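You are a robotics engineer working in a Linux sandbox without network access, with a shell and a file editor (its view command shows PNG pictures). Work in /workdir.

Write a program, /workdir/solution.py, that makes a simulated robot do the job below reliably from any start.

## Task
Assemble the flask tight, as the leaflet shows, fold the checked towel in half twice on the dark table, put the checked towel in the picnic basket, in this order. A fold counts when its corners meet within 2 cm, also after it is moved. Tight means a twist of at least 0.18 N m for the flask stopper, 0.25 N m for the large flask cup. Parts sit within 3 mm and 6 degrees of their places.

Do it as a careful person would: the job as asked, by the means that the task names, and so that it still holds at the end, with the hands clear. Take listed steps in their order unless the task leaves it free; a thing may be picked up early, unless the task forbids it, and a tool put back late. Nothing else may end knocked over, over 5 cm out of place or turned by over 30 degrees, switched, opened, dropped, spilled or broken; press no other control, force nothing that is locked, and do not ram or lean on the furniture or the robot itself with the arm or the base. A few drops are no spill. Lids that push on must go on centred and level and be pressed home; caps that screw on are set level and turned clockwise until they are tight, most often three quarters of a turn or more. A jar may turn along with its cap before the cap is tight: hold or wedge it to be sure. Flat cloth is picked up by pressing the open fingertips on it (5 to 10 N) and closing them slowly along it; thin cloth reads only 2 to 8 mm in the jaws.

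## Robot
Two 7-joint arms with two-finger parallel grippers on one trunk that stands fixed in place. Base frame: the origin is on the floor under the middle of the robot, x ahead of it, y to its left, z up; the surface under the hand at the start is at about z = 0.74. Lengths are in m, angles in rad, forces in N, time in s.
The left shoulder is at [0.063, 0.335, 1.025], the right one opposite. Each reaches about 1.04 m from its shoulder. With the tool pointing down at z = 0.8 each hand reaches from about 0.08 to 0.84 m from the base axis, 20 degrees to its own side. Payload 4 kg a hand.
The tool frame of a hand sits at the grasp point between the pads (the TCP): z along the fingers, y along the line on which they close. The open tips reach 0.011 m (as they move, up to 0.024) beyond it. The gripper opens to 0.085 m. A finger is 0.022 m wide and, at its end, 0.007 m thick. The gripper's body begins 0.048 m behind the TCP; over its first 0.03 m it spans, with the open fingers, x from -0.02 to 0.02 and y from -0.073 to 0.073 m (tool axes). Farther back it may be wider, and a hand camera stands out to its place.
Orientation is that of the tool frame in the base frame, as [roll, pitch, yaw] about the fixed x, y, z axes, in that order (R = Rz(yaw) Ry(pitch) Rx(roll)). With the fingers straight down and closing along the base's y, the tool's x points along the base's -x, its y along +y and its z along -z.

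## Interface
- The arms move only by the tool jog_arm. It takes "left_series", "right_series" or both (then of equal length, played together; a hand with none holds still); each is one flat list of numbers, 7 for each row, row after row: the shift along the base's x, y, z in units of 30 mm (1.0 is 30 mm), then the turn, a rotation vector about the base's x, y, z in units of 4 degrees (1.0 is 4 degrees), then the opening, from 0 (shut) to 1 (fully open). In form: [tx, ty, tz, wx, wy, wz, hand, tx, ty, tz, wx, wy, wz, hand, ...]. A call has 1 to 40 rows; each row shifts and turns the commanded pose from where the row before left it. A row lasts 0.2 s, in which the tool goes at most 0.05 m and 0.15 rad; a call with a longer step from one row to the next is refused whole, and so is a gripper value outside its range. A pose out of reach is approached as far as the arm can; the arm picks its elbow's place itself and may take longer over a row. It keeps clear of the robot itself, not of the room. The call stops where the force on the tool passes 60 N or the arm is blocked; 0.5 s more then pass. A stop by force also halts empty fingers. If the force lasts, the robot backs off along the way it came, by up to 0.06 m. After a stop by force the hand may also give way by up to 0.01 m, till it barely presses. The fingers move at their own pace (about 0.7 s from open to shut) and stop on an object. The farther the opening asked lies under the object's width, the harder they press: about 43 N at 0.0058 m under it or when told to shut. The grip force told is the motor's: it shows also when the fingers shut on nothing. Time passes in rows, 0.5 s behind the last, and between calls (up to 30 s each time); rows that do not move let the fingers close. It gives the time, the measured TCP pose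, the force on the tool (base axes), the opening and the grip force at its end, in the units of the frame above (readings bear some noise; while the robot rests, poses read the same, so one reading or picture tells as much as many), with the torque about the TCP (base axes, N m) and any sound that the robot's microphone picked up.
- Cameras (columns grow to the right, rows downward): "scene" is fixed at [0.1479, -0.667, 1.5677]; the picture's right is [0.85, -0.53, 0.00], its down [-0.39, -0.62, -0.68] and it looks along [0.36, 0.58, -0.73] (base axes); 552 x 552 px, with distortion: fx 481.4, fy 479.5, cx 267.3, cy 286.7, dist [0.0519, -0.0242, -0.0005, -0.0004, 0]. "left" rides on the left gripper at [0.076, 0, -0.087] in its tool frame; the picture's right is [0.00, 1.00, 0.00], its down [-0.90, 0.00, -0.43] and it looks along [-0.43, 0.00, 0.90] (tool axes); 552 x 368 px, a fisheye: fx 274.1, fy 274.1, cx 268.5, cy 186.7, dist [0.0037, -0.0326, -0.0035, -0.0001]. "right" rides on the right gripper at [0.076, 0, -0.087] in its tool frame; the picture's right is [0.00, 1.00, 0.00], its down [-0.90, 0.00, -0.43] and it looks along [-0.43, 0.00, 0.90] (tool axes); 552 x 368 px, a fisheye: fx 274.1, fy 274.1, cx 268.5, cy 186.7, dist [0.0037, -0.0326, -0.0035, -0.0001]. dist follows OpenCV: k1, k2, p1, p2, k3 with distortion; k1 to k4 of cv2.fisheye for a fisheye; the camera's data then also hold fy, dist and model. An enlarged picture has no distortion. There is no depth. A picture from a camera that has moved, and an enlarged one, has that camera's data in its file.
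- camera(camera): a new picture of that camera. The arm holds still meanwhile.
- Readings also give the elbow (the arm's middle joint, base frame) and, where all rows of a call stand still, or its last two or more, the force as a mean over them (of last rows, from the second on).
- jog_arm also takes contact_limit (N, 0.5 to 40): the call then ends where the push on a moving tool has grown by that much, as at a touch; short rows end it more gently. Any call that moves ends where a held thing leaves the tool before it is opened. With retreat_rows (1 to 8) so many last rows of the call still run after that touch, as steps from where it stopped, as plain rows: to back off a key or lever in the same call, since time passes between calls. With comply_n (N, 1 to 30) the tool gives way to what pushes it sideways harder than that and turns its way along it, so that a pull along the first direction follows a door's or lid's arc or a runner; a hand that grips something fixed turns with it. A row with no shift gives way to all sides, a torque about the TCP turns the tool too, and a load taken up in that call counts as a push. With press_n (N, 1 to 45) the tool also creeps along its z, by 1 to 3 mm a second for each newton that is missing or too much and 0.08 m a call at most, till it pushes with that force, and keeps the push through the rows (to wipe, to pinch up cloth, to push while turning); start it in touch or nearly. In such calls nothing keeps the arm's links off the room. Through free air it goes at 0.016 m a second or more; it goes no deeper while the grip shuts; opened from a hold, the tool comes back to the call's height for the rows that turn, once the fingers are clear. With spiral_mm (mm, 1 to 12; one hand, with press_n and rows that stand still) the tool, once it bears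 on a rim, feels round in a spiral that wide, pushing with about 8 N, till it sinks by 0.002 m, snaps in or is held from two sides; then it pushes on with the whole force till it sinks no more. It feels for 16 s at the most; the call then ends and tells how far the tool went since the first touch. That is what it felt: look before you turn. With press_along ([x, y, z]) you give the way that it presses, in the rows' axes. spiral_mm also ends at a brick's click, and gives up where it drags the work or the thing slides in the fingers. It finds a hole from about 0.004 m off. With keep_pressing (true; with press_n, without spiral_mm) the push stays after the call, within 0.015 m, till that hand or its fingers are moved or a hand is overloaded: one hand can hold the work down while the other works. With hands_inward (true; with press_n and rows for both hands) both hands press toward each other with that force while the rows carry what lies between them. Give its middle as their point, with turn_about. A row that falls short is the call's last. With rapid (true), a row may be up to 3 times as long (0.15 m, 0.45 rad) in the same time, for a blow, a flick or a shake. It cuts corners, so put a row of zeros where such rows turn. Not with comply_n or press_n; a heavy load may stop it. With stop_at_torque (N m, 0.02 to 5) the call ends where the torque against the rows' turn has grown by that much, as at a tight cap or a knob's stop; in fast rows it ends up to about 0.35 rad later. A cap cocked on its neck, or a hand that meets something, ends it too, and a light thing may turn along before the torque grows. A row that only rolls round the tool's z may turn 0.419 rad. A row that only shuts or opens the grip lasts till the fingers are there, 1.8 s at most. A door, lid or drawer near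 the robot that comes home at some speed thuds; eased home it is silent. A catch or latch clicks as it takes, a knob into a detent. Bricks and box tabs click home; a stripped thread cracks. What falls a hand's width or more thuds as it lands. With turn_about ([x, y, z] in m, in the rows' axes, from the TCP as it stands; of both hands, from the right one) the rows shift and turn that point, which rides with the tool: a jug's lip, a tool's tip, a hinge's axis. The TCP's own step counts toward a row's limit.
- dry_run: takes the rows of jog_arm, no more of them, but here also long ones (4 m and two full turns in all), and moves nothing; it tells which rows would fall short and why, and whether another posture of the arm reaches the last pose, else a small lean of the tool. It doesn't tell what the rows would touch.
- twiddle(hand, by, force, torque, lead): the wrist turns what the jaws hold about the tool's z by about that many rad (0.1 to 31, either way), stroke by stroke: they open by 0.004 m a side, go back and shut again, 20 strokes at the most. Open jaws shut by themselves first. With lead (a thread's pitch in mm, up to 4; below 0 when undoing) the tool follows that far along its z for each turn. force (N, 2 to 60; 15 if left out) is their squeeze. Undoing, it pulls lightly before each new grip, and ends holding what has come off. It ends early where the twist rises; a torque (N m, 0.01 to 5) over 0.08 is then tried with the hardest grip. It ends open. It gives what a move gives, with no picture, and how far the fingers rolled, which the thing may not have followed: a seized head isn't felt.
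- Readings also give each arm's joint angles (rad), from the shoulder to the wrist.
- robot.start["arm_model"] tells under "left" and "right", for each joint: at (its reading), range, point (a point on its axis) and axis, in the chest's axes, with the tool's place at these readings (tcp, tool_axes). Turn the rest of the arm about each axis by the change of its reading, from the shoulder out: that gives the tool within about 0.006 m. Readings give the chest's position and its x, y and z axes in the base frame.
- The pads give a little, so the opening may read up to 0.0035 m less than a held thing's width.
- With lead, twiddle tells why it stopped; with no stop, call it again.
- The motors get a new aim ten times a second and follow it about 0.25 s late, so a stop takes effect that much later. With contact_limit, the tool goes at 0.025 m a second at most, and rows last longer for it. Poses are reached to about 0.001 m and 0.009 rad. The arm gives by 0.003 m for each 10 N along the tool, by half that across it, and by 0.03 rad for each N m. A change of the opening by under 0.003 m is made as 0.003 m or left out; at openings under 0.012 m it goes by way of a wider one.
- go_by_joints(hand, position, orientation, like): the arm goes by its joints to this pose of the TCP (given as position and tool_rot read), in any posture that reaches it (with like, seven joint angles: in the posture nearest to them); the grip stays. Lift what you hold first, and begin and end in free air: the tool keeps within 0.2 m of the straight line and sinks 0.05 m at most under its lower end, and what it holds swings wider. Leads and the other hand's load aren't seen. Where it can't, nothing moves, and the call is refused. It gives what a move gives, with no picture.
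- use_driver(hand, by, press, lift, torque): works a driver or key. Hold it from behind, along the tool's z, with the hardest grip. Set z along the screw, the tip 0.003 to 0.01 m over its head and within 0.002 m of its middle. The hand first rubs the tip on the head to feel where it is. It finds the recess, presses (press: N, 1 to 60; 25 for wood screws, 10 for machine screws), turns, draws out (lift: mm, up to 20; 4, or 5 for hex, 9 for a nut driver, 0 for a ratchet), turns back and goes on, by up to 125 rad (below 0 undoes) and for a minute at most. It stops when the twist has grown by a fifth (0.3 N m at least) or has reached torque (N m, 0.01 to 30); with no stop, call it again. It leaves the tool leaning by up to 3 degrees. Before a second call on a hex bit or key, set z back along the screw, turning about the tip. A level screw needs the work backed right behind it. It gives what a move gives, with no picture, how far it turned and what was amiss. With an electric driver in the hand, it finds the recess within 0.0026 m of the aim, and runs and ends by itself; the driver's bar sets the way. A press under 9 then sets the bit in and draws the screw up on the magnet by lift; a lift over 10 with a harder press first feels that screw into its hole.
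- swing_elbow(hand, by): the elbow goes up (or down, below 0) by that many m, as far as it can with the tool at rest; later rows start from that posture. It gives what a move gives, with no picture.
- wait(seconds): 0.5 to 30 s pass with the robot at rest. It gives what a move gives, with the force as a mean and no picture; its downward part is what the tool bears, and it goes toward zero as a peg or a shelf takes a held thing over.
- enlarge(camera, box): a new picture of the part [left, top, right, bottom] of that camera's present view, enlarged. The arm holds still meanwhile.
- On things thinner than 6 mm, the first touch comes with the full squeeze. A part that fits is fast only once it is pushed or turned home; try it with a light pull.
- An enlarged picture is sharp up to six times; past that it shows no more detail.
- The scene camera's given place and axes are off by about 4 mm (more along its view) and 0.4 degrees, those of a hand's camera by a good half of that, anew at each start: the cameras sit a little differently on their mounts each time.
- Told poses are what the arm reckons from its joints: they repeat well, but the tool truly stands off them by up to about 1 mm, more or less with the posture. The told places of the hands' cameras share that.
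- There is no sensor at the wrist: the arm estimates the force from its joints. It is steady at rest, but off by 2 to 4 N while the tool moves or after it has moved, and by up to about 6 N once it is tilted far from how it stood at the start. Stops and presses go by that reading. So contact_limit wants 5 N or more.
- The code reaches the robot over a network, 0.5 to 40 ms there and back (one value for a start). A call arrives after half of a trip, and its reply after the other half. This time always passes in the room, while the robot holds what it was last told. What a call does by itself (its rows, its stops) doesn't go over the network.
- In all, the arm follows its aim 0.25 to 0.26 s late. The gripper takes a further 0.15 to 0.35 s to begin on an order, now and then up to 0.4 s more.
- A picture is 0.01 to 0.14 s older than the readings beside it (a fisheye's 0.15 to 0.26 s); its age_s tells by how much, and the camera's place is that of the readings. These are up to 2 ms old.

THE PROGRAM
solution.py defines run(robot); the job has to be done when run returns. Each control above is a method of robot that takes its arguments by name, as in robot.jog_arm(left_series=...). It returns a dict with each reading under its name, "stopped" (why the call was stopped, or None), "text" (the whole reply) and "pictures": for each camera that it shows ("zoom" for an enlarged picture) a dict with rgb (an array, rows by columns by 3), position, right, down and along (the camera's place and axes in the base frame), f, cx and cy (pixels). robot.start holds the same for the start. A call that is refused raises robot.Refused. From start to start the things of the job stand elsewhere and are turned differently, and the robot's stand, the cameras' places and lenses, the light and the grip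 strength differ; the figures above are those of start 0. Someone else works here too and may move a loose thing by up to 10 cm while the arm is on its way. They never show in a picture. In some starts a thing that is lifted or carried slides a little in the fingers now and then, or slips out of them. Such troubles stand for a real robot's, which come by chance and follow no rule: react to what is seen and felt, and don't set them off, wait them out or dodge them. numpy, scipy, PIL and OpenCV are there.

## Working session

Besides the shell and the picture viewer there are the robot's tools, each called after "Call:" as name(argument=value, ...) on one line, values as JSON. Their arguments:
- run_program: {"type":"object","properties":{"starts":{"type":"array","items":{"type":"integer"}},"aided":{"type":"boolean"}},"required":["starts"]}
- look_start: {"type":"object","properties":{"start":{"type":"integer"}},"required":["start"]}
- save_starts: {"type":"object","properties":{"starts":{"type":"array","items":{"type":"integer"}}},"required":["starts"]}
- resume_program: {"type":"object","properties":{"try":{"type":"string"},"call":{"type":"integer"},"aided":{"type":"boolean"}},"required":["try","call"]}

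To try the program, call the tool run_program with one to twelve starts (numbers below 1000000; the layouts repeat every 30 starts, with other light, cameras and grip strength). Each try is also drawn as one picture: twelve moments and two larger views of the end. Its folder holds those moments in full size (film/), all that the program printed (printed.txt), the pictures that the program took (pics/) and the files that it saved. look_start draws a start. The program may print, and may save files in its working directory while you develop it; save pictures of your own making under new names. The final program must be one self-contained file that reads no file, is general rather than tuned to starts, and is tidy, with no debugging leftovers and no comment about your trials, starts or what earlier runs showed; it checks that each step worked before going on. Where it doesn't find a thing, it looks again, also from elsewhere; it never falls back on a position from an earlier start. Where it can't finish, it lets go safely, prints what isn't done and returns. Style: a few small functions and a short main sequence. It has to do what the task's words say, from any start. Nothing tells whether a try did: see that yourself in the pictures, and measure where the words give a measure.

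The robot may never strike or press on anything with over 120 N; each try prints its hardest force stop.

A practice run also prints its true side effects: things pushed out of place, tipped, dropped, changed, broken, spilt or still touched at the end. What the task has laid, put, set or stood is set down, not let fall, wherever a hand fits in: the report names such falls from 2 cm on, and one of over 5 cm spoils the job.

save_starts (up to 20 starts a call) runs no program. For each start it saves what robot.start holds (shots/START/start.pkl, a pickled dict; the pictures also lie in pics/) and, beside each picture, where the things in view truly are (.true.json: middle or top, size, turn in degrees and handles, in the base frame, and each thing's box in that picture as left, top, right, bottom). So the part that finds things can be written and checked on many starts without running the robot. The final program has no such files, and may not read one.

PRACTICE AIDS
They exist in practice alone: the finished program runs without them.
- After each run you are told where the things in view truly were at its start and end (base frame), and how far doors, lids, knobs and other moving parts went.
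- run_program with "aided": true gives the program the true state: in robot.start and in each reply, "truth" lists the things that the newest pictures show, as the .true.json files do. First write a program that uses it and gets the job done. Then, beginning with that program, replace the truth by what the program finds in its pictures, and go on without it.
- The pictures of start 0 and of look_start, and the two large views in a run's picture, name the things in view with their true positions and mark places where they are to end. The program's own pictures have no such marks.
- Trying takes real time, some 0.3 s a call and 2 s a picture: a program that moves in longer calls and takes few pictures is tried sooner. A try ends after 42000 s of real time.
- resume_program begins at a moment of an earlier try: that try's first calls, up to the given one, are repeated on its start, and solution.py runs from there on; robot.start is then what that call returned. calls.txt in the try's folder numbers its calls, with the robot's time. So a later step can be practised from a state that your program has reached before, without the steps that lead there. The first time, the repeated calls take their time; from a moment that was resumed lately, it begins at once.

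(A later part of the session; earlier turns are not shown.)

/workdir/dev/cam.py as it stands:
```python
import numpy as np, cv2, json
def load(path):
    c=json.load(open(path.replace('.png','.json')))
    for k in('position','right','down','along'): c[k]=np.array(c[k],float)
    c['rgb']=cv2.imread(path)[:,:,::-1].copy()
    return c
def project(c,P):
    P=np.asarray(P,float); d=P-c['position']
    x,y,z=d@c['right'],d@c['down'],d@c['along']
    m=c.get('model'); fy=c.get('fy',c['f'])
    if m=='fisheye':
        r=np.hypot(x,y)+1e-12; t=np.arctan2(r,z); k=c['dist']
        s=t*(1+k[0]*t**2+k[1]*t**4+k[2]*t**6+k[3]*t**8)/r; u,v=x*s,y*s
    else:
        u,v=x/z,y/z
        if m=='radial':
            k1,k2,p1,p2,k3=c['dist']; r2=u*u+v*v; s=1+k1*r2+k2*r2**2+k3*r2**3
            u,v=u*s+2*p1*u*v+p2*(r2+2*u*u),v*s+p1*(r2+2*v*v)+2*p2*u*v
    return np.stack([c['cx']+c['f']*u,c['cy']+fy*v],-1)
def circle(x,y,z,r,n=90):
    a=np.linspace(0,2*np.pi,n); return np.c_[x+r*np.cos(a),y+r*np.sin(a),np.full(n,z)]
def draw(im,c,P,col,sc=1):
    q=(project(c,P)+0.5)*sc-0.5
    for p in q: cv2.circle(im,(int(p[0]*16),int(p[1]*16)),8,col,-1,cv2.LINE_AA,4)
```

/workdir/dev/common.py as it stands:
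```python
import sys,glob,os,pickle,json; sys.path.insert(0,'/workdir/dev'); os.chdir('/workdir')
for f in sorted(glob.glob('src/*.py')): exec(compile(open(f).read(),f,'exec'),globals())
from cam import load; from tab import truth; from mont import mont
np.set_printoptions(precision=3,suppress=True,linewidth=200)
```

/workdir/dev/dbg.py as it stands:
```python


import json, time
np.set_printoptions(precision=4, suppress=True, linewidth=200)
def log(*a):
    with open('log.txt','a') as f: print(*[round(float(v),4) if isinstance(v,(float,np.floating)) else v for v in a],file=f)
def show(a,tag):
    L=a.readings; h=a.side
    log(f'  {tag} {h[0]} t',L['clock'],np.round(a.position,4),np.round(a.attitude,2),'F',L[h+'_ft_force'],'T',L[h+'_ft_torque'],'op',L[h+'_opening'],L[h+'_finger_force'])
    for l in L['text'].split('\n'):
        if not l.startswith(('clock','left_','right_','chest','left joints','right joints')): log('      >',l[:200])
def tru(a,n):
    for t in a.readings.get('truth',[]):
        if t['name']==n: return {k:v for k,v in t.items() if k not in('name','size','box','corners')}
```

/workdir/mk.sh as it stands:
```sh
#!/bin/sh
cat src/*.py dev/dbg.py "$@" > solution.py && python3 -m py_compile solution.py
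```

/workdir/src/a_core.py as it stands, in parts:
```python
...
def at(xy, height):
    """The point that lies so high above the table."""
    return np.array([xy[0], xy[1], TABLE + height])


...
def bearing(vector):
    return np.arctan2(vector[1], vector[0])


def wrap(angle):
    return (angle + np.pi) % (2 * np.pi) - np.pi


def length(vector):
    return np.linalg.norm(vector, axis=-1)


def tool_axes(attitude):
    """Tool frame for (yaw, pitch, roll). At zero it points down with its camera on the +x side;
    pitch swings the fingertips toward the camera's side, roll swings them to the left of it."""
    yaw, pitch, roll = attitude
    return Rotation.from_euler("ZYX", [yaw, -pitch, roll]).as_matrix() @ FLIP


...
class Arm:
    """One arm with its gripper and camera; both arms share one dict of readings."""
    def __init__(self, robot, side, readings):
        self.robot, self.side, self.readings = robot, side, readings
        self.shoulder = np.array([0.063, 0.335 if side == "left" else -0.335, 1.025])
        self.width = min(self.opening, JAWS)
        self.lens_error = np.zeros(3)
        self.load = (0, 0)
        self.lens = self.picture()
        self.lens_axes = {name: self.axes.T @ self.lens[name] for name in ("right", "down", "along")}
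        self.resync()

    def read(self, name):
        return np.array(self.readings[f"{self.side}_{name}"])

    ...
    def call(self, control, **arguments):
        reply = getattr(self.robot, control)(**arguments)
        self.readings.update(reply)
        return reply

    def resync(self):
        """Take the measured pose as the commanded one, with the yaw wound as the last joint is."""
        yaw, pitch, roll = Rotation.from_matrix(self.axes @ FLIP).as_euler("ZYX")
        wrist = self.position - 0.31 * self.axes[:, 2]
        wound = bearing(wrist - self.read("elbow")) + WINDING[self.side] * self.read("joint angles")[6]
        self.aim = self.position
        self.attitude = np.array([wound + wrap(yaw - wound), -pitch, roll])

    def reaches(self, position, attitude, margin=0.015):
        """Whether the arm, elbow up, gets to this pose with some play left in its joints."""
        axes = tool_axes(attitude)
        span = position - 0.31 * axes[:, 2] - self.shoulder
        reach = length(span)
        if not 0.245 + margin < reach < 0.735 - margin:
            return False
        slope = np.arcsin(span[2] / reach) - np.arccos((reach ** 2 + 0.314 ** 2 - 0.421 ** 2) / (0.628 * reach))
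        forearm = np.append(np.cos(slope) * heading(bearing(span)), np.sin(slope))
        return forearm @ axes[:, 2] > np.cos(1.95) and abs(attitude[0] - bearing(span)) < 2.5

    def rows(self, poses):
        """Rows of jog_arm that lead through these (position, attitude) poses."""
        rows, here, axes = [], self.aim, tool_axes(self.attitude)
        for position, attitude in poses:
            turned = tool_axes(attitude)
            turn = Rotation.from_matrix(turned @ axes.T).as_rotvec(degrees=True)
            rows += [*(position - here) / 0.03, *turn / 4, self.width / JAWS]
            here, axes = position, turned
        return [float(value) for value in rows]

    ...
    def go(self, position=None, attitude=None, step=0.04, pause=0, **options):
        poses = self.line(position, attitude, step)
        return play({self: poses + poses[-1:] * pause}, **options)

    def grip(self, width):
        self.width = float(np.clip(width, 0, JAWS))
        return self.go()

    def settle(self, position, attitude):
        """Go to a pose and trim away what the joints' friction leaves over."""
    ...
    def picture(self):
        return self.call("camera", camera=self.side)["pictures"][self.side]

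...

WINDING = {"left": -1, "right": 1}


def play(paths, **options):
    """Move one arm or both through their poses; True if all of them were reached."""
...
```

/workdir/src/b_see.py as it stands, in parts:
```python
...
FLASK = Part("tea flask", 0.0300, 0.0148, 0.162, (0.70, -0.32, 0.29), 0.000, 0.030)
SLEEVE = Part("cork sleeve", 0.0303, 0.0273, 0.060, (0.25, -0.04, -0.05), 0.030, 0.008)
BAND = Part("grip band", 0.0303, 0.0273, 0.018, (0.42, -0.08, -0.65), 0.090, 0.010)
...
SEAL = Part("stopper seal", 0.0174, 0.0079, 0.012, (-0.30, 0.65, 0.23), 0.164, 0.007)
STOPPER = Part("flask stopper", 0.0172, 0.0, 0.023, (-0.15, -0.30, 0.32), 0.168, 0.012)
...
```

View /workdir/runs/013_start2/film.png

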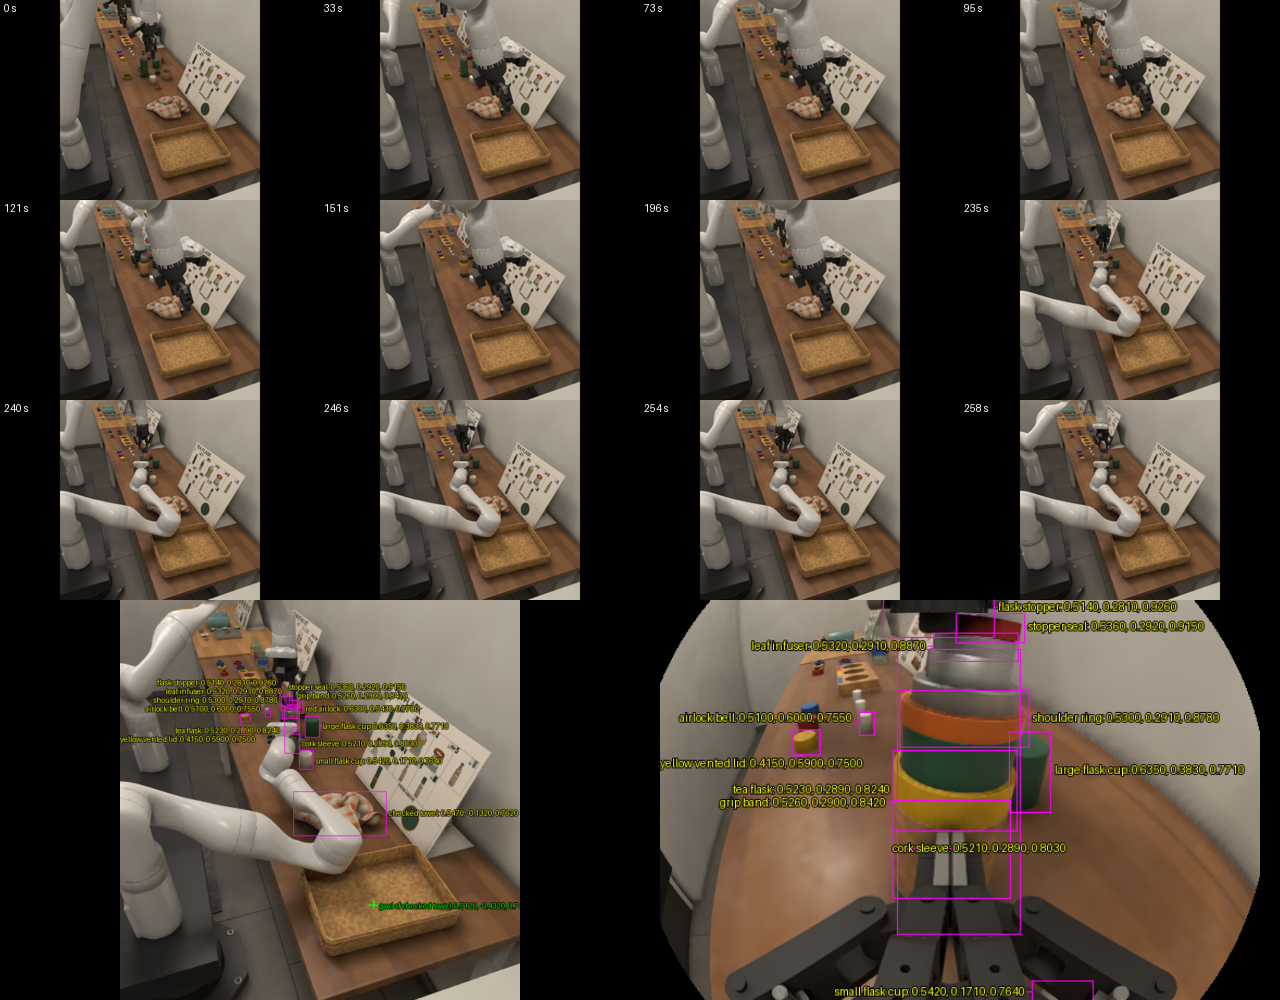

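```bash
cd /workdir && python3 - <<'E'
s=open('src/a_core.py').read()
old=s[s.index('    def reaches(self'):s.index('    def rows(self')]
new='''    def posture(self, position, attitude, margin=0.0):
        """The joint angles for a pose with the elbow straight up, or None if it is too near or too far."""
        axes = tool_axes(attitude)
        span = position - 0.31 * axes[:, 2] - self.shoulder
        reach = length(span)
        if not 0.245 + margin < reach < 0.735 - margin:
            return None
        lean = np.arccos(span[2] / reach) - np.arccos((reach ** 2 + UPPER ** 2 - FORE ** 2) / (2 * UPPER * reach))
        bend = np.arccos((reach ** 2 - UPPER ** 2 - FORE ** 2) / (2 * UPPER * FORE))
        forearm = Rotation.from_euler("ZY", [bearing(span), lean + bend])
        roll, flex, spin = (forearm.inv() * Rotation.from_matrix(axes @ np.diag([-1, -1, 1]))).as_euler("ZYZ")
        if abs(roll) > np.pi / 2:
            roll, flex, spin = wrap(roll + np.pi), -flex, wrap(spin + np.pi)
        return np.array([bearing(span) * self.winding, lean, 0, bend, -roll * self.winding, flex, -spin * self.winding])

    def reaches(self, position, attitude, margin=0.015):
        """Whether the arm gets to this pose with some play left in its joints."""
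        joints = self.posture(position, attitude, margin)
        return joints is not None and abs(joints[5]) < 1.95 and abs(attitude[0] - joints[0] * self.winding) < 2.5

    def swing(self, position, attitude):
        """Go to a pose by the joints, ending with the elbow up."""
        self.call("go_by_joints", hand=self.side, position=[float(value) for value in position],
                  orientation=Rotation.from_matrix(tool_axes(attitude)).as_euler("xyz").tolist(),
                  like=self.posture(position, attitude).tolist())
        self.aim, self.attitude = np.array(position), np.array(attitude)

'''
s=s.replace(old,new)
s=s.replace('WINDING[self.side]','self.winding').replace('''WINDING = {"left": -1, "right": 1}


''','')
s=s.replace('''        self.shoulder = np.array([0.063, 0.335 if side == "left" else -0.335, 1.025])
''','''        self.winding = -1 if side == "left" else 1
        self.shoulder = np.array([0.063, -0.335 * self.winding, 1.025])
''')
s=s.replace('''UP = np''','''UPPER, FORE = 0.421, 0.314                  # lengths of upper arm and forearm
UP = np''',1)
open('src/a_core.py','w').write(s)
E
cat > dev/t7.py <<'E'
exec(open('dev/common.py').read())
s=pickle.load(open('shots/2/start.pkl','rb'))
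def fk(side,q):
    m=s['arm_model'][side]; T=np.eye(4)
    for a,p,ax,qq in zip(m['at'],m['point'],m['axis'],q):
        R=Rotation.from_rotvec(np.array(ax)*(qq-a)).as_matrix(); M=np.eye(4); M[:3,:3]=R; M[:3,3]=p-R@p; T=T@M
    return T[:3,:3]@m['tcp']+T[:3,3]+[0,0,1.025], T[:3,:3]@np.array(m['tool_axes']).T
for side in ('left','right'):
    a=Arm.__new__(Arm); a.side=side; a.winding=-1 if side=='left' else 1; a.shoulder=np.array([0.063,-0.335*a.winding,1.025])
    for pos,att in [((0.5,0.1,0.8),(0.3,0,0)),((0.5,0.2*a.winding,0.82),(1.2*a.winding,1.3,0)),((0.7,0.1,0.8),(-0.5,0.5,0.2))]:
        q=a.posture(np.array(pos),att); p,R=fk(side,q); print(side,q,p-pos,Rotation.from_matrix(R@tool_axes(att).T).as_rotvec())
E
python3 dev/t7.py
```

```text
left [ 0.493  0.73   0.     1.656 -0.     0.755 -0.793] [-0.004 -0.006  0.   ] [ 0.  0. -0.]
left [ 0.663  1.105  0.     1.906  0.56  -1.188 -0.072] [-0.004 -0.005 -0.001] [ 0. -0. -0.]
left [ 0.429  0.857  0.     1.556  0.658  0.273 -0.576] [-0.004 -0.006 -0.   ] [ 0. -0.  0.]
right [ 0.783  0.959  0.     1.135 -0.     1.048 -0.483] [-0.004  0.006  0.   ] [0. 0. 0.]
right [ 0.663  1.105  0.     1.906  0.56  -1.188 -0.072] [-0.004  0.005 -0.   ] [0. 0. 0.]
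right [ 0.754  1.118  0.     0.925  0.56   0.81  -1.536] [-0.004  0.006  0.   ] [ 0.  0. -0.]
```

```bash
cd /workdir && sed -i 's/np.array(\[0.063, -0.335 \* self.winding, 1.025\])/np.array([0.06, -0.33 * self.winding, 1.025])/' src/a_core.py && cat > dev/x4.py <<'E'
def yaws(a):
    a.call('camera',camera='scene')
    log('   yaws',{t['name'].split()[-1]:(t.get('yaw'),t['foot_top_z'][0]) for t in a.readings['truth'] if t['name'] in [p.name for p in (FLASK,SLEEVE,BAND,STOPPER,SEAL)]}, tru(a,FLASK.name)['centre'])
def run(robot):
    R=dict(robot.start); L=Arm(robot,'left',R); Rt=Arm(robot,'right',R); L.width=0
    xy=np.array([0.5155,0.2813]); yaws(L)
    yaw=bearing(xy-Rt.shoulder[:2])+0.0; att=(yaw,1.35,0); d=tool_axes(att)[:,2]; H=0.09
    Rt.swing(at(xy,0.25)-0.12*d,att); log(Rt.read('joint angles'),Rt.read('elbow')); Rt.go(at(xy,H)-0.07*d); Rt.settle(at(xy,H),att); show(Rt,'at'); Rt.picture()
    log(Rt.read('joint angles'),Rt.read('elbow'))
    Rt.grip(0); show(Rt,'shut'); show(L,'shut'); yaws(L)
    Rt.go(Rt.aim-0.004*UP,pause=2); show(Rt,'bear')
    L.go(L.aim-0.012*UP,contact_limit=7); show(L,'down')
    L.go(pause=2,press_n=10); show(L,'press'); yaws(L)
    for k in range(14):
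        ok=L.go(L.aim-0.0001*UP,L.attitude-[0.3,0,0],pause=2); show(L,'turn'); show(Rt,'hold'); yaws(L)
        if not ok: break
E
./mk.sh dev/x4.py
```

```text
(no output)
```

Call:
resume_program(try="012_start2", call=178, aided=true)

```text
start 2: the program ran to its end; ended at 258 s after 42 calls; force stops 0; side effects: flask sleeve is still touched; flask band is still touched; flask stopper is still touched; picture: runs/014_start2/film.png
truly, at the start (base frame, m): tea flask middle [0.514, 0.281, 0.821], turned 170.0 degrees; cork sleeve middle [0.651, 0.192, 0.77], turned -117.0 degrees; grip band middle [0.392, 0.292, 0.749], turned -10.0 degrees; shoulder ring middle [0.513, 0.378, 0.745], turned 99.0 degrees; leaf infuser middle [0.707, 0.432, 0.765], turned 135.0 degrees; stopper seal middle [0.559, 0.093, 0.746], turned -3.0 degrees; small flask cup middle [0.542, 0.171, 0.764], turned -117.0 degrees; flask stopper middle [0.611, 0.275, 0.751], turned -125.0 degrees; large flask cup middle [0.635, 0.383, 0.771], turned -4.0 degrees; checked towel middle [0.547, -0.132, 0.762], its own corners [[0.534, -0.098, 0.741], [0.655, -0.196, 0.772], [0.568, -0.145, 0.798], [0.458, -0.041, 0.741]], 23% lying open; dark table top [0.58, 0.41, 0.74], turned -90.0 degrees; picnic basket top [0.512, -0.433, 0.745], turned -93.0 degrees; flask leaflet middle [0.757, -0.14, 0.883], turned -89.0 degrees
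truly, at the end (base frame, m): tea flask middle [0.516, 0.281, 0.821], turned 168.0 degrees; cork sleeve middle [0.515, 0.281, 0.8], turned -109.0 degrees; grip band middle [0.515, 0.281, 0.839], turned 50.0 degrees; shoulder ring middle [0.516, 0.281, 0.875], turned 39.0 degrees; leaf infuser middle [0.515, 0.281, 0.885], turned 120.0 degrees; stopper seal middle [0.516, 0.281, 0.913], turned 32.0 degrees; small flask cup middle [0.542, 0.171, 0.764], turned -117.0 degrees; flask stopper middle [0.515, 0.281, 0.925], turned 127.0 degrees; large flask cup middle [0.635, 0.383, 0.771], turned -4.0 degrees; checked towel middle [0.547, -0.132, 0.762], its own corners [[0.534, -0.098, 0.741], [0.655, -0.196, 0.772], [0.568, -0.145, 0.798], [0.458, -0.041, 0.741]], 23% lying open; dark table top [0.58, 0.41, 0.74], turned -90.0 degrees; picnic basket top [0.512, -0.433, 0.745], turned -93.0 degrees; red airlock middle [0.63, 0.543, 0.778], turned -90.0 degrees; airlock bell middle [0.51, 0.6, 0.755], turned -90.0 degrees; yellow vented lid middle [0.415, 0.59, 0.75], turned -90.0 degrees; blue airlock middle [0.63, 0.605, 0.778], turned -90.0 degrees
```

```bash
cd /workdir && cut -c1-200 runs/014_start2/log.txt | head -70
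```

```text
   yaws {'flask': (171.0, 0.74), 'sleeve': (-108.0, 0.77), 'band': (50.0, 0.83), 'seal': (35.0, 0.907), 'stopper': (8.0, 0.92)} [0.514, 0.281, 0.821]
[ 0.904  0.579 -0.033  2.194 -0.007 -0.983  0.019] [ 0.2071 -0.152   1.3771]
  at r t 232.2 [0.5153 0.2816 0.83  ] [0.93 1.35 0.  ] F [0.4, 0.2, -0.7] T [-0.09, 0.13, -0.04] op 0.0852 0.1
[ 0.92   1.136 -0.014  1.751  0.002 -1.096  0.012] [ 0.2959 -0.03    1.2021]
  shut r t 233.8 [0.5153 0.2817 0.8299] [0.93 1.35 0.  ] F [-0.8, 0.6, -0.2] T [-0.08, 0.21, 0.02] op 0.0609 27.9
  shut l t 233.8 [0.5151 0.2814 0.9542] [ 2.18  0.   -0.  ] F [0.7, 1.0, -1.0] T [-0.09, 0.23, 0.02] op 0.0348 22.0
   yaws {'flask': (170.0, 0.74), 'sleeve': (-109.0, 0.77), 'band': (50.0, 0.83), 'seal': (35.0, 0.907), 'stopper': (8.0, 0.92)} [0.514, 0.281, 0.821]
  bear r t 234.9 [0.5151 0.2818 0.8298] [0.93 1.35 0.  ] F [-2.2, -0.8, 4.0] T [-0.21, 0.21, -0.03] op 0.0609 27.9
  down l t 236.0 [0.5154 0.2813 0.95  ] [ 2.18 -0.   -0.  ] F [1.7, 1.3, 0.3] T [-0.09, 0.16, 0.06] op 0.0348 27.3
      > stopped in row 1 (left hand): the force on the tool changed by as much as was asked; the commanded pose now lies on the row's line, as far along as the tool got
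  press l t 237.1 [0.5157 0.2813 0.9499] [ 2.18 -0.   -0.  ] F [-0.6, 2.1, 11.7] T [-0.12, 0.35, 0.05] op 0.0348 27.3
   yaws {'flask': (170.0, 0.74), 'sleeve': (-109.0, 0.77), 'band': (50.0, 0.83), 'seal': (34.0, 0.907), 'stopper': (8.0, 0.916)} [0.515, 0.281, 0.821]
  turn l t 238.6 [0.5157 0.2815 0.9497] [ 1.88 -0.   -0.  ] F [-2.1, 1.2, 11.5] T [0.01, 0.24, -0.01] op 0.0348 27.2
  hold r t 238.6 [0.5155 0.2816 0.8298] [0.93 1.35 0.  ] F [-0.2, 0.3, -0.5] T [-0.11, 0.23, -0.1] op 0.0609 27.7
   yaws {'flask': (170.0, 0.74), 'sleeve': (-109.0, 0.77), 'band': (50.0, 0.83), 'seal': (34.0, 0.907), 'stopper': (-9.0, 0.916)} [0.515, 0.282, 0.821]
  turn l t 240.1 [0.5157 0.2816 0.9496] [ 1.58 -0.   -0.  ] F [-1.2, 1.5, 10.2] T [0.02, 0.27, -0.05] op 0.0348 27.5
  hold r t 240.1 [0.5155 0.2817 0.8298] [0.93 1.35 0.  ] F [-0.2, -0.1, -0.3] T [-0.13, 0.23, -0.08] op 0.0609 27.7
   yaws {'flask': (170.0, 0.74), 'sleeve': (-109.0, 0.77), 'band': (50.0, 0.83), 'seal': (34.0, 0.907), 'stopper': (-27.0, 0.916)} [0.515, 0.282, 0.821]
  turn l t 241.7 [0.5156 0.2817 0.9493] [ 1.28 -0.   -0.  ] F [-0.8, 2.7, 9.4] T [-0.03, 0.29, 0.06] op 0.0348 27.4
  hold r t 241.7 [0.5155 0.2817 0.8298] [0.93 1.35 0.  ] F [0.1, 0.3, -0.4] T [-0.12, 0.21, -0.08] op 0.0609 27.2
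   yaws {'flask': (170.0, 0.74), 'sleeve': (-109.0, 0.77), 'band': (50.0, 0.83), 'seal': (34.0, 0.907), 'stopper': (-44.0, 0.915)} [0.515, 0.282, 0.821]
  turn l t 243.2 [0.5156 0.2816 0.9492] [ 0.98 -0.   -0.  ] F [-0.4, 1.7, 9.3] T [-0.06, 0.29, -0.06] op 0.0348 27.9
  hold r t 243.2 [0.5156 0.2817 0.8298] [0.93 1.35 0.  ] F [0.2, -0.1, -0.6] T [-0.09, 0.22, -0.04] op 0.0609 27.2
   yaws {'flask': (170.0, 0.74), 'sleeve': (-109.0, 0.77), 'band': (50.0, 0.83), 'seal': (34.0, 0.907), 'stopper': (-61.0, 0.915)} [0.515, 0.282, 0.821]
  turn l t 244.7 [0.5155 0.2817 0.949 ] [ 0.68 -0.   -0.  ] F [-0.7, 1.5, 9.1] T [0.09, 0.22, -0.02] op 0.0348 27.6
  hold r t 244.7 [0.5156 0.2816 0.8298] [0.93 1.35 0.  ] F [0.3, 0.0, -0.5] T [-0.09, 0.22, -0.03] op 0.0609 28.1
   yaws {'flask': (170.0, 0.74), 'sleeve': (-109.0, 0.77), 'band': (50.0, 0.83), 'seal': (33.0, 0.907), 'stopper': (-78.0, 0.915)} [0.515, 0.282, 0.821]
  turn l t 246.2 [0.5155 0.2818 0.9488] [ 0.38 -0.   -0.  ] F [0.1, 2.3, 8.1] T [-0.19, 0.29, -0.04] op 0.0348 27.8
  hold r t 246.2 [0.5156 0.2816 0.8298] [0.93 1.35 0.  ] F [0.4, 0.2, -0.6] T [-0.06, 0.2, -0.03] op 0.0609 28.6
   yaws {'flask': (170.0, 0.74), 'sleeve': (-109.0, 0.77), 'band': (50.0, 0.83), 'seal': (33.0, 0.907), 'stopper': (-95.0, 0.915)} [0.515, 0.282, 0.821]
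  turn l t 247.7 [0.5156 0.2819 0.9488] [ 0.08 -0.   -0.  ] F [0.4, 2.7, 8.1] T [-0.13, 0.29, -0.05] op 0.0348 27.9
  hold r t 247.7 [0.5155 0.2817 0.8298] [0.93 1.35 0.  ] F [0.5, 0.2, -0.5] T [-0.08, 0.22, -0.02] op 0.0609 27.2
   yaws {'flask': (169.0, 0.74), 'sleeve': (-109.0, 0.77), 'band': (50.0, 0.83), 'seal': (33.0, 0.907), 'stopper': (-113.0, 0.915)} [0.516, 0.282, 0.821]
  turn l t 249.2 [0.5155 0.2818 0.9486] [-0.22 -0.   -0.  ] F [1.1, 1.9, 8.0] T [-0.15, 0.14, 0.04] op 0.0348 27.5
  hold r t 249.2 [0.5156 0.2817 0.8298] [0.93 1.35 0.  ] F [0.3, 0.1, -0.4] T [-0.12, 0.21, -0.04] op 0.0609 28.5
   yaws {'flask': (169.0, 0.74), 'sleeve': (-109.0, 0.77), 'band': (50.0, 0.83), 'seal': (33.0, 0.907), 'stopper': (-130.0, 0.915)} [0.516, 0.281, 0.821]
  turn l t 250.7 [0.5157 0.2816 0.9485] [-0.52 -0.   -0.  ] F [0.9, 2.1, 7.2] T [-0.1, 0.26, 0.01] op 0.0348 27.5
  hold r t 250.7 [0.5157 0.2816 0.8298] [0.93 1.35 0.  ] F [0.6, 0.1, -0.4] T [-0.1, 0.22, -0.02] op 0.0609 28.0
   yaws {'flask': (169.0, 0.74), 'sleeve': (-109.0, 0.77), 'band': (50.0, 0.83), 'seal': (33.0, 0.907), 'stopper': (-147.0, 0.915)} [0.516, 0.281, 0.821]
  turn l t 252.2 [0.5157 0.2819 0.9483] [-0.82 -0.   -0.  ] F [1.1, 1.2, 6.2] T [0.04, 0.1, 0.09] op 0.0348 27.2
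  hold r t 252.2 [0.5156 0.2816 0.8298] [0.93 1.35 0.  ] F [0.4, 0.1, -0.4] T [-0.12, 0.2, -0.05] op 0.0609 28.2
   yaws {'flask': (169.0, 0.74), 'sleeve': (-109.0, 0.77), 'band': (50.0, 0.83), 'seal': (33.0, 0.907), 'stopper': (-164.0, 0.914)} [0.516, 0.281, 0.821]
  turn l t 253.8 [0.5157 0.2816 0.948 ] [-1.12 -0.   -0.  ] F [2.0, 2.0, 7.9] T [-0.22, 0.37, -0.01] op 0.0348 27.2
  hold r t 253.8 [0.5156 0.2817 0.8298] [0.93 1.35 0.  ] F [0.2, 0.0, -0.5] T [-0.08, 0.2, -0.05] op 0.0609 27.8
   yaws {'flask': (169.0, 0.74), 'sleeve': (-109.0, 0.77), 'band': (50.0, 0.83), 'seal': (33.0, 0.907), 'stopper': (178.0, 0.914)} [0.516, 0.281, 0.821]
  turn l t 255.3 [0.5159 0.2816 0.9478] [-1.42 -0.   -0.  ] F [0.9, 1.3, 6.9] T [-0.14, 0.28, -0.07] op 0.0348 27.3
  hold r t 255.3 [0.5156 0.2817 0.8297] [0.93 1.35 0.  ] F [0.5, 0.1, -0.8] T [-0.07, 0.17, -0.04] op 0.0609 27.9
   yaws {'flask': (169.0, 0.74), 'sleeve': (-109.0, 0.77), 'band': (50.0, 0.83), 'seal': (32.0, 0.907), 'stopper': (161.0, 0.914)} [0.516, 0.281, 0.821]
  turn l t 256.8 [0.516  0.2815 0.9477] [-1.72 -0.   -0.  ] F [1.1, 2.1, 7.4] T [-0.09, 0.35, -0.03] op 0.0348 27.2
  hold r t 256.8 [0.5156 0.2816 0.8297] [0.93 1.35 0.  ] F [0.3, -0.1, -0.4] T [-0.09, 0.21, -0.04] op 0.0609 27.6
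   yaws {'flask': (168.0, 0.74), 'sleeve': (-109.0, 0.77), 'band': (50.0, 0.83), 'seal': (32.0, 0.907), 'stopper': (144.0, 0.914)} [0.516, 0.281, 0.821]
  turn l t 258.3 [0.5157 0.2815 0.9476] [-2.02 -0.   -0.  ] F [3.0, 1.7, 7.2] T [-0.18, 0.3, -0.07] op 0.0348 27.3
  hold r t 258.3 [0.5156 0.2816 0.8298] [0.93 1.35 0.  ] F [0.1, -0.1, -0.3] T [-0.13, 0.22, -0.04] op 0.0609 28.0
   yaws {'flask': (168.0, 0.74), 'sleeve': (-109.0, 0.77), 'band': (50.0, 0.83), 'seal': (32.0, 0.907), 'stopper': (127.0, 0.914)} [0.516, 0.281, 0.821]
```

```bash
cd /workdir && tail -1 runs/014_start2/calls.txt && cat > dev/x4.py <<'E'
def yaws(a):
    a.call('camera',camera='scene')
    log('   yaws',{t['name'].split()[-1]:(t.get('yaw'),t['foot_top_z'][0]) for t in a.readings['truth'] if t['name'] in [p.name for p in (FLASK,SLEEVE,BAND,STOPPER,SEAL)]}, tru(a,FLASK.name)['centre'])
def run(robot):
    R=dict(robot.start); L=Arm(robot,'left',R); Rt=Arm(robot,'right',R); L.width=0; Rt.width=0
    Rt.go(pause=3,press_n=18,press_along=[0,0,-1],keep_pressing=True); show(Rt,'bear')
    L.call('twiddle',hand='left',by=7,force=20,torque=0.3,lead=3); L.resync(); show(L,'twiddle'); show(Rt,'hold'); yaws(L)
    L.grip(0); show(L,'grip')
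    for k in range(12):
        ok=L.go(L.aim,L.attitude-[0.06,0,0],pause=2); show(L,'turn'); show(Rt,'hold'); yaws(L)
        if not ok: break
E
./mk.sh dev/x4.py
```

```text
220 258.3 s camera
```

Call:
resume_program(try="014_start2", call=220, aided=true)

```text
start 2: the program ran to its end; ended at 308 s after 30 calls; force stops 0; side effects: flask sleeve is still touched; flask band is still touched; flask stopper is still touched; picture: runs/015_start2/film.png
truly, at the start (base frame, m): tea flask middle [0.514, 0.281, 0.821], turned 170.0 degrees; cork sleeve middle [0.651, 0.192, 0.77], turned -117.0 degrees; grip band middle [0.392, 0.292, 0.749], turned -10.0 degrees; shoulder ring middle [0.513, 0.378, 0.745], turned 99.0 degrees; leaf infuser middle [0.707, 0.432, 0.765], turned 135.0 degrees; stopper seal middle [0.559, 0.093, 0.746], turned -3.0 degrees; small flask cup middle [0.542, 0.171, 0.764], turned -117.0 degrees; flask stopper middle [0.611, 0.275, 0.751], turned -125.0 degrees; large flask cup middle [0.635, 0.383, 0.771], turned -4.0 degrees; checked towel middle [0.547, -0.132, 0.762], its own corners [[0.534, -0.098, 0.741], [0.655, -0.196, 0.772], [0.568, -0.145, 0.798], [0.458, -0.041, 0.741]], 23% lying open; dark table top [0.58, 0.41, 0.74], turned -90.0 degrees; picnic basket top [0.512, -0.433, 0.745], turned -93.0 degrees; flask leaflet middle [0.757, -0.14, 0.883], turned -89.0 degrees
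truly, at the end (base frame, m): tea flask middle [0.517, 0.284, 0.821], turned 168.0 degrees; cork sleeve middle [0.517, 0.284, 0.8], turned -110.0 degrees; grip band middle [0.518, 0.284, 0.839], turned 49.0 degrees; shoulder ring middle [0.517, 0.284, 0.875], turned 38.0 degrees; leaf infuser middle [0.517, 0.284, 0.885], turned 119.0 degrees; stopper seal middle [0.518, 0.283, 0.912], turned 30.0 degrees; small flask cup middle [0.542, 0.171, 0.764], turned -117.0 degrees; flask stopper middle [0.517, 0.284, 0.922], turned 45.0 degrees; large flask cup middle [0.635, 0.383, 0.771], turned -4.0 degrees; checked towel middle [0.547, -0.132, 0.762], its own corners [[0.534, -0.098, 0.741], [0.655, -0.196, 0.772], [0.568, -0.145, 0.798], [0.458, -0.041, 0.741]], 23% lying open; picnic basket top [0.512, -0.433, 0.745], turned -93.0 degrees; red airlock middle [0.63, 0.543, 0.778], turned -90.0 degrees; airlock bell middle [0.51, 0.6, 0.755], turned -90.0 degrees; yellow vented lid middle [0.415, 0.59, 0.75], turned -90.0 degrees; blue airlock middle [0.63, 0.605, 0.778], turned -90.0 degrees; drying block middle [0.63, 0.605, 0.753], turned -90.0 degrees
```

```bash
cd /workdir && cut -c1-220 runs/015_start2/log.txt | head -70
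```

```text
  bear r t 259.7 [0.5159 0.2826 0.8294] [0.92 1.37 0.01] F [-5.5, -7.2, 17.1] T [-0.22, 0.27, -0.13] op 0.0609 27.9
  twiddle l t 293.2 [0.5172 0.2832 0.9458] [-2.73 -0.01  0.  ] F [1.3, 0.6, 0.0] T [-0.02, 0.19, -0.12] op 0.0516 0.0
      > fingers rolled: 6.999
      > strokes: 4
  hold r t 293.2 [0.5177 0.2851 0.8291] [0.92 1.37 0.01] F [-1.9, -2.6, 16.9] T [-0.15, 0.22, -0.12] op 0.0603 27.6
      > fingers rolled: 6.999
      > strokes: 4
   yaws {'flask': (168.0, 0.74), 'sleeve': (-109.0, 0.77), 'band': (49.0, 0.83), 'seal': (31.0, 0.907), 'stopper': (86.0, 0.911)} [0.517, 0.283, 0.821]
  grip l t 294.3 [0.5174 0.2836 0.9461] [-2.73 -0.01  0.  ] F [-0.6, 1.7, 0.4] T [-0.06, 0.28, -0.14] op 0.0348 28.2
  turn l t 295.4 [0.5172 0.2836 0.9461] [-2.79 -0.01  0.  ] F [2.6, 1.8, 3.3] T [-0.14, 0.3, -0.04] op 0.0348 27.8
  hold r t 295.4 [0.5177 0.2851 0.8291] [0.92 1.37 0.01] F [-1.7, -2.3, 16.8] T [-0.11, 0.28, 0.05] op 0.0603 27.4
   yaws {'flask': (168.0, 0.74), 'sleeve': (-109.0, 0.77), 'band': (49.0, 0.83), 'seal': (31.0, 0.907), 'stopper': (83.0, 0.911)} [0.517, 0.283, 0.821]
  turn l t 296.6 [0.5173 0.2835 0.946 ] [-2.85 -0.01  0.  ] F [0.5, 2.3, 3.3] T [-0.12, 0.33, 0.08] op 0.0348 27.8
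  hold r t 296.6 [0.5178 0.285  0.8291] [0.92 1.37 0.01] F [-1.6, -2.2, 16.6] T [-0.13, 0.26, -0.21] op 0.0603 27.8
   yaws {'flask': (168.0, 0.74), 'sleeve': (-110.0, 0.77), 'band': (49.0, 0.83), 'seal': (31.0, 0.907), 'stopper': (79.0, 0.911)} [0.517, 0.283, 0.821]
  turn l t 297.7 [0.5171 0.2836 0.946 ] [-2.91 -0.01  0.  ] F [2.7, 1.6, 0.4] T [-0.09, 0.32, 0.07] op 0.0348 28.5
  hold r t 297.7 [0.5178 0.2851 0.8291] [0.92 1.37 0.01] F [-1.9, -2.4, 17.2] T [-0.15, 0.24, -0.16] op 0.0603 27.1
   yaws {'flask': (168.0, 0.74), 'sleeve': (-110.0, 0.77), 'band': (49.0, 0.83), 'seal': (31.0, 0.907), 'stopper': (76.0, 0.911)} [0.517, 0.283, 0.821]
  turn l t 298.8 [0.5171 0.2836 0.946 ] [-2.97 -0.01  0.  ] F [3.0, 1.6, 1.1] T [0.01, 0.36, 0.0] op 0.0348 27.7
  hold r t 298.8 [0.5178 0.2851 0.8291] [0.92 1.37 0.01] F [-1.5, -2.5, 16.8] T [-0.11, 0.25, 0.04] op 0.0603 26.9
   yaws {'flask': (168.0, 0.74), 'sleeve': (-110.0, 0.77), 'band': (49.0, 0.83), 'seal': (31.0, 0.906), 'stopper': (73.0, 0.91)} [0.517, 0.283, 0.821]
  turn l t 299.9 [0.5172 0.2837 0.9459] [-3.03 -0.01  0.  ] F [2.4, 1.5, 0.6] T [-0.06, 0.3, -0.05] op 0.0348 27.7
  hold r t 299.9 [0.5178 0.2851 0.8291] [0.92 1.37 0.01] F [-1.9, -2.5, 16.9] T [-0.11, 0.27, 0.0] op 0.0603 27.5
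   yaws {'flask': (168.0, 0.74), 'sleeve': (-110.0, 0.77), 'band': (49.0, 0.83), 'seal': (31.0, 0.906), 'stopper': (69.0, 0.91)} [0.517, 0.283, 0.821]
  turn l t 301.0 [0.5172 0.2837 0.9459] [-3.09 -0.01  0.  ] F [1.7, 1.7, 0.2] T [-0.09, 0.19, 0.01] op 0.0348 27.7
  hold r t 301.0 [0.5178 0.2852 0.8291] [0.92 1.37 0.01] F [-2.4, -2.1, 17.1] T [-0.16, 0.19, -0.26] op 0.0603 27.3
   yaws {'flask': (168.0, 0.74), 'sleeve': (-110.0, 0.77), 'band': (49.0, 0.83), 'seal': (31.0, 0.906), 'stopper': (66.0, 0.91)} [0.517, 0.283, 0.821]
  turn l t 302.1 [0.5172 0.2837 0.9459] [-3.15 -0.01  0.  ] F [1.3, 2.2, 0.0] T [-0.05, 0.13, -0.01] op 0.0348 27.4
  hold r t 302.1 [0.5179 0.2852 0.8291] [0.92 1.37 0.01] F [-1.6, -2.5, 17.1] T [-0.18, 0.28, -0.05] op 0.0603 27.4
   yaws {'flask': (168.0, 0.74), 'sleeve': (-110.0, 0.77), 'band': (49.0, 0.83), 'seal': (31.0, 0.906), 'stopper': (62.0, 0.91)} [0.517, 0.283, 0.821]
  turn l t 303.3 [0.5175 0.2836 0.9459] [-3.21 -0.01  0.  ] F [-1.1, 3.0, -0.1] T [-0.18, -0.02, 0.02] op 0.0348 28.2
  hold r t 303.3 [0.518  0.2851 0.8291] [0.92 1.37 0.01] F [-1.9, -2.4, 17.1] T [-0.15, 0.27, -0.23] op 0.0603 27.2
   yaws {'flask': (168.0, 0.74), 'sleeve': (-110.0, 0.77), 'band': (49.0, 0.83), 'seal': (31.0, 0.906), 'stopper': (59.0, 0.91)} [0.517, 0.283, 0.821]
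  turn l t 304.4 [0.5172 0.2837 0.9458] [-3.27 -0.01  0.  ] F [1.6, 1.6, -0.4] T [-0.06, 0.08, 0.01] op 0.0348 27.8
  hold r t 304.4 [0.5179 0.2852 0.829 ] [0.92 1.37 0.01] F [-2.0, -2.3, 16.9] T [-0.16, 0.24, -0.12] op 0.0603 27.3
   yaws {'flask': (168.0, 0.74), 'sleeve': (-110.0, 0.77), 'band': (49.0, 0.83), 'seal': (31.0, 0.906), 'stopper': (55.0, 0.91)} [0.517, 0.284, 0.821]
  turn l t 305.5 [0.5173 0.2837 0.9458] [-3.33 -0.01  0.  ] F [0.7, 2.5, -0.3] T [-0.09, 0.08, 0.03] op 0.0348 28.1
  hold r t 305.5 [0.518  0.2852 0.829 ] [0.92 1.37 0.01] F [-2.3, -2.0, 17.0] T [-0.18, 0.23, -0.32] op 0.0603 27.5
   yaws {'flask': (168.0, 0.74), 'sleeve': (-110.0, 0.77), 'band': (49.0, 0.83), 'seal': (31.0, 0.906), 'stopper': (52.0, 0.91)} [0.517, 0.283, 0.821]
  turn l t 306.6 [0.5174 0.284  0.9456] [-3.39 -0.01  0.  ] F [0.6, 2.5, -0.3] T [-0.08, -0.07, -0.04] op 0.0348 28.0
  hold r t 306.6 [0.5179 0.2852 0.829 ] [0.92 1.37 0.01] F [-1.6, -2.3, 17.1] T [-0.19, 0.27, -0.02] op 0.0603 27.3
   yaws {'flask': (168.0, 0.74), 'sleeve': (-110.0, 0.77), 'band': (49.0, 0.83), 'seal': (30.0, 0.906), 'stopper': (48.0, 0.91)} [0.517, 0.284, 0.821]
  turn l t 307.7 [0.5173 0.284  0.9455] [-3.45 -0.01  0.  ] F [1.2, 2.2, 0.3] T [-0.13, 0.03, 0.04] op 0.0348 27.8
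  hold r t 307.7 [0.5179 0.2852 0.829 ] [0.92 1.37 0.01] F [-1.8, -2.1, 17.0] T [-0.19, 0.27, -0.1] op 0.0603 27.6
   yaws {'flask': (168.0, 0.74), 'sleeve': (-110.0, 0.77), 'band': (49.0, 0.83), 'seal': (30.0, 0.906), 'stopper': (45.0, 0.91)} [0.517, 0.284, 0.821]
```

```bash
cd /workdir && tail -1 runs/015_start2/calls.txt && cat > dev/x4.py <<'E'
def yaws(a):
    a.call('camera',camera='scene')
    log('   yaws',{t['name'].split()[-1]:(t.get('yaw'),t['foot_top_z'][0]) for t in a.readings['truth'] if t['name'] in [p.name for p in (FLASK,SLEEVE,STOPPER,SEAL)]}, tru(a,FLASK.name)['centre'])
def run(robot):
    R=dict(robot.start); L=Arm(robot,'left',R); Rt=Arm(robot,'right',R); L.width=0; Rt.width=0
    L.call('twiddle',hand='left',by=10,force=20,torque=0.3,lead=3); L.resync(); show(L,'twiddle'); show(Rt,'hold'); yaws(L)
    L.grip(0.05); L.go(attitude=[1.5,L.attitude[1],L.attitude[2]]); L.grip(0); show(L,'grip')
    for k in range(10):
        ok=L.go(L.aim,L.attitude-[0.08,0,0],pause=2); log(L.read('ft_torque')[2],Rt.read('ft_torque')[2],L.read('ft_force'),L.readings['text'].split('\n')[-1][:80]); yaws(L)
        if not ok: break
E
./mk.sh dev/x4.py
```

```text
250 307.7 s camera
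```

Call:
resume_program(try="015_start2", call=250, aided=true)

```text
start 2: the program ran to its end; ended at 348 s after 27 calls; force stops 0; side effects: flask sleeve is still touched; flask band is still touched; flask stopper is still touched; picture: runs/016_start2/film.png
truly, at the start (base frame, m): tea flask middle [0.514, 0.281, 0.821], turned 170.0 degrees; cork sleeve middle [0.651, 0.192, 0.77], turned -117.0 degrees; grip band middle [0.392, 0.292, 0.749], turned -10.0 degrees; shoulder ring middle [0.513, 0.378, 0.745], turned 99.0 degrees; leaf infuser middle [0.707, 0.432, 0.765], turned 135.0 degrees; stopper seal middle [0.559, 0.093, 0.746], turned -3.0 degrees; small flask cup middle [0.542, 0.171, 0.764], turned -117.0 degrees; flask stopper middle [0.611, 0.275, 0.751], turned -125.0 degrees; large flask cup middle [0.635, 0.383, 0.771], turned -4.0 degrees; checked towel middle [0.547, -0.132, 0.762], its own corners [[0.534, -0.098, 0.741], [0.655, -0.196, 0.772], [0.568, -0.145, 0.798], [0.458, -0.041, 0.741]], 23% lying open; dark table top [0.58, 0.41, 0.74], turned -90.0 degrees; picnic basket top [0.512, -0.433, 0.745], turned -93.0 degrees; flask leaflet middle [0.757, -0.14, 0.883], turned -89.0 degrees
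truly, at the end (base frame, m): tea flask middle [0.518, 0.284, 0.821], turned 166.0 degrees; cork sleeve middle [0.518, 0.285, 0.8], turned -111.0 degrees; grip band middle [0.518, 0.285, 0.839], turned 48.0 degrees; shoulder ring middle [0.518, 0.284, 0.875], turned 37.0 degrees; leaf infuser middle [0.518, 0.284, 0.885], turned 117.0 degrees; stopper seal middle [0.519, 0.284, 0.912], turned 27.0 degrees; small flask cup middle [0.542, 0.171, 0.764], turned -117.0 degrees; flask stopper middle [0.518, 0.284, 0.921], turned -6.0 degrees; large flask cup middle [0.635, 0.383, 0.771], turned -4.0 degrees; checked towel middle [0.547, -0.132, 0.762], its own corners [[0.534, -0.098, 0.741], [0.655, -0.196, 0.772], [0.568, -0.145, 0.798], [0.458, -0.041, 0.741]], 23% lying open; dark table top [0.58, 0.41, 0.74], turned -90.0 degrees; picnic basket top [0.512, -0.433, 0.745], turned -93.0 degrees; red airlock middle [0.63, 0.543, 0.778], turned -90.0 degrees; airlock bell middle [0.51, 0.6, 0.755], turned -90.0 degrees; yellow vented lid middle [0.415, 0.59, 0.75], turned -90.0 degrees; blue airlock middle [0.63, 0.605, 0.778], turned -90.0 degrees
```

```bash
cd /workdir && cut -c1-220 runs/016_start2/log.txt | head -70
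```

```text
  twiddle l t 331.7 [0.5176 0.2839 0.9463] [-0.1   0.01  0.01] F [1.2, 0.6, 0.2] T [0.01, 0.2, -0.15] op 0.0513 0.0
      > fingers rolled: 0.733
      > strokes: 2
      > stopped: the twist at the wrist rose to the torque asked for
  hold r t 331.7 [0.5183 0.2857 0.8287] [0.91 1.38 0.02] F [-1.3, -1.8, 17.9] T [-0.22, 0.28, -0.07] op 0.0603 27.9
      > fingers rolled: 0.733
      > strokes: 2
      > stopped: the twist at the wrist rose to the torque asked for
   yaws {'flask': (168.0, 0.74), 'sleeve': (-110.0, 0.77), 'seal': (30.0, 0.906), 'stopper': (2.0, 0.91)} [0.518, 0.284, 0.821]
  grip l t 337.1 [0.5179 0.2838 0.9466] [1.5  0.01 0.01] F [0.7, 1.9, 1.2] T [-0.04, -0.13, -0.06] op 0.0348 28.1
0.19 -0.12 [2.  1.5 2. ] chest axes: [[1.0, 0.0, 0.0003], [0.0, 1.0, 0.0002], [-0.0003, -0.0002, 1.0]]
   yaws {'flask': (168.0, 0.74), 'sleeve': (-110.0, 0.77), 'seal': (30.0, 0.906), 'stopper': (0.0, 0.91)} [0.518, 0.284, 0.821]
0.41 -0.23 [2.6 0.8 1. ] chest axes: [[1.0, 0.0, 0.0003], [0.0, 1.0, 0.0002], [-0.0003, -0.0002, 1.0]]
   yaws {'flask': (167.0, 0.74), 'sleeve': (-110.0, 0.77), 'seal': (29.0, 0.906), 'stopper': (-1.0, 0.91)} [0.518, 0.284, 0.821]
0.39 -0.41 [1.5 0.2 1.4] chest axes: [[1.0, 0.0, 0.0003], [0.0, 1.0, 0.0002], [-0.0003, -0.0002, 1.0]]
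   yaws {'flask': (167.0, 0.74), 'sleeve': (-110.0, 0.77), 'seal': (29.0, 0.906), 'stopper': (-3.0, 0.91)} [0.518, 0.284, 0.821]
0.35 -0.42 [0.9 1.  1.7] chest axes: [[1.0, 0.0, 0.0003], [0.0, 1.0, 0.0002], [-0.0003, -0.0002, 1.0]]
   yaws {'flask': (167.0, 0.74), 'sleeve': (-110.0, 0.77), 'seal': (28.0, 0.906), 'stopper': (-4.0, 0.91)} [0.518, 0.284, 0.821]
0.31 -0.39 [0.8 0.9 1.3] chest axes: [[1.0, 0.0, 0.0003], [0.0, 1.0, 0.0002], [-0.0003, -0.0002, 1.0]]
   yaws {'flask': (167.0, 0.74), 'sleeve': (-111.0, 0.77), 'seal': (28.0, 0.906), 'stopper': (-5.0, 0.91)} [0.518, 0.284, 0.821]
0.33 -0.4 [ 1.1  0.  -0.4] chest axes: [[1.0, 0.0, 0.0003], [0.0, 1.0, 0.0002], [-0.0003, -0.0002, 1.0]]
   yaws {'flask': (167.0, 0.74), 'sleeve': (-111.0, 0.77), 'seal': (28.0, 0.906), 'stopper': (-5.0, 0.91)} [0.518, 0.284, 0.821]
0.18 -0.32 [ 0.5  0.2 -0.5] chest axes: [[1.0, 0.0, 0.0003], [0.0, 1.0, 0.0002], [-0.0003, -0.0002, 1.0]]
   yaws {'flask': (167.0, 0.74), 'sleeve': (-111.0, 0.77), 'seal': (28.0, 0.906), 'stopper': (-5.0, 0.91)} [0.518, 0.284, 0.821]
0.41 -0.39 [ 0.8  0.5 -1.1] chest axes: [[1.0, 0.0, 0.0003], [0.0, 1.0, 0.0002], [-0.0003, -0.0002, 1.0]]
   yaws {'flask': (167.0, 0.74), 'sleeve': (-111.0, 0.77), 'seal': (27.0, 0.906), 'stopper': (-6.0, 0.91)} [0.518, 0.284, 0.821]
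0.44 -0.38 [ 0.7  0.6 -0.6] chest axes: [[1.0, 0.0, 0.0003], [0.0, 1.0, 0.0002], [-0.0003, -0.0002, 1.0]]
   yaws {'flask': (166.0, 0.74), 'sleeve': (-111.0, 0.77), 'seal': (27.0, 0.906), 'stopper': (-6.0, 0.91)} [0.518, 0.284, 0.821]
0.41 -0.39 [-2.   0.2  0. ] chest axes: [[1.0, 0.0, 0.0004], [0.0, 1.0, 0.0002], [-0.0004, -0.0002, 1.0]]
   yaws {'flask': (166.0, 0.74), 'sleeve': (-111.0, 0.77), 'seal': (27.0, 0.906), 'stopper': (-6.0, 0.91)} [0.518, 0.284, 0.821]
```

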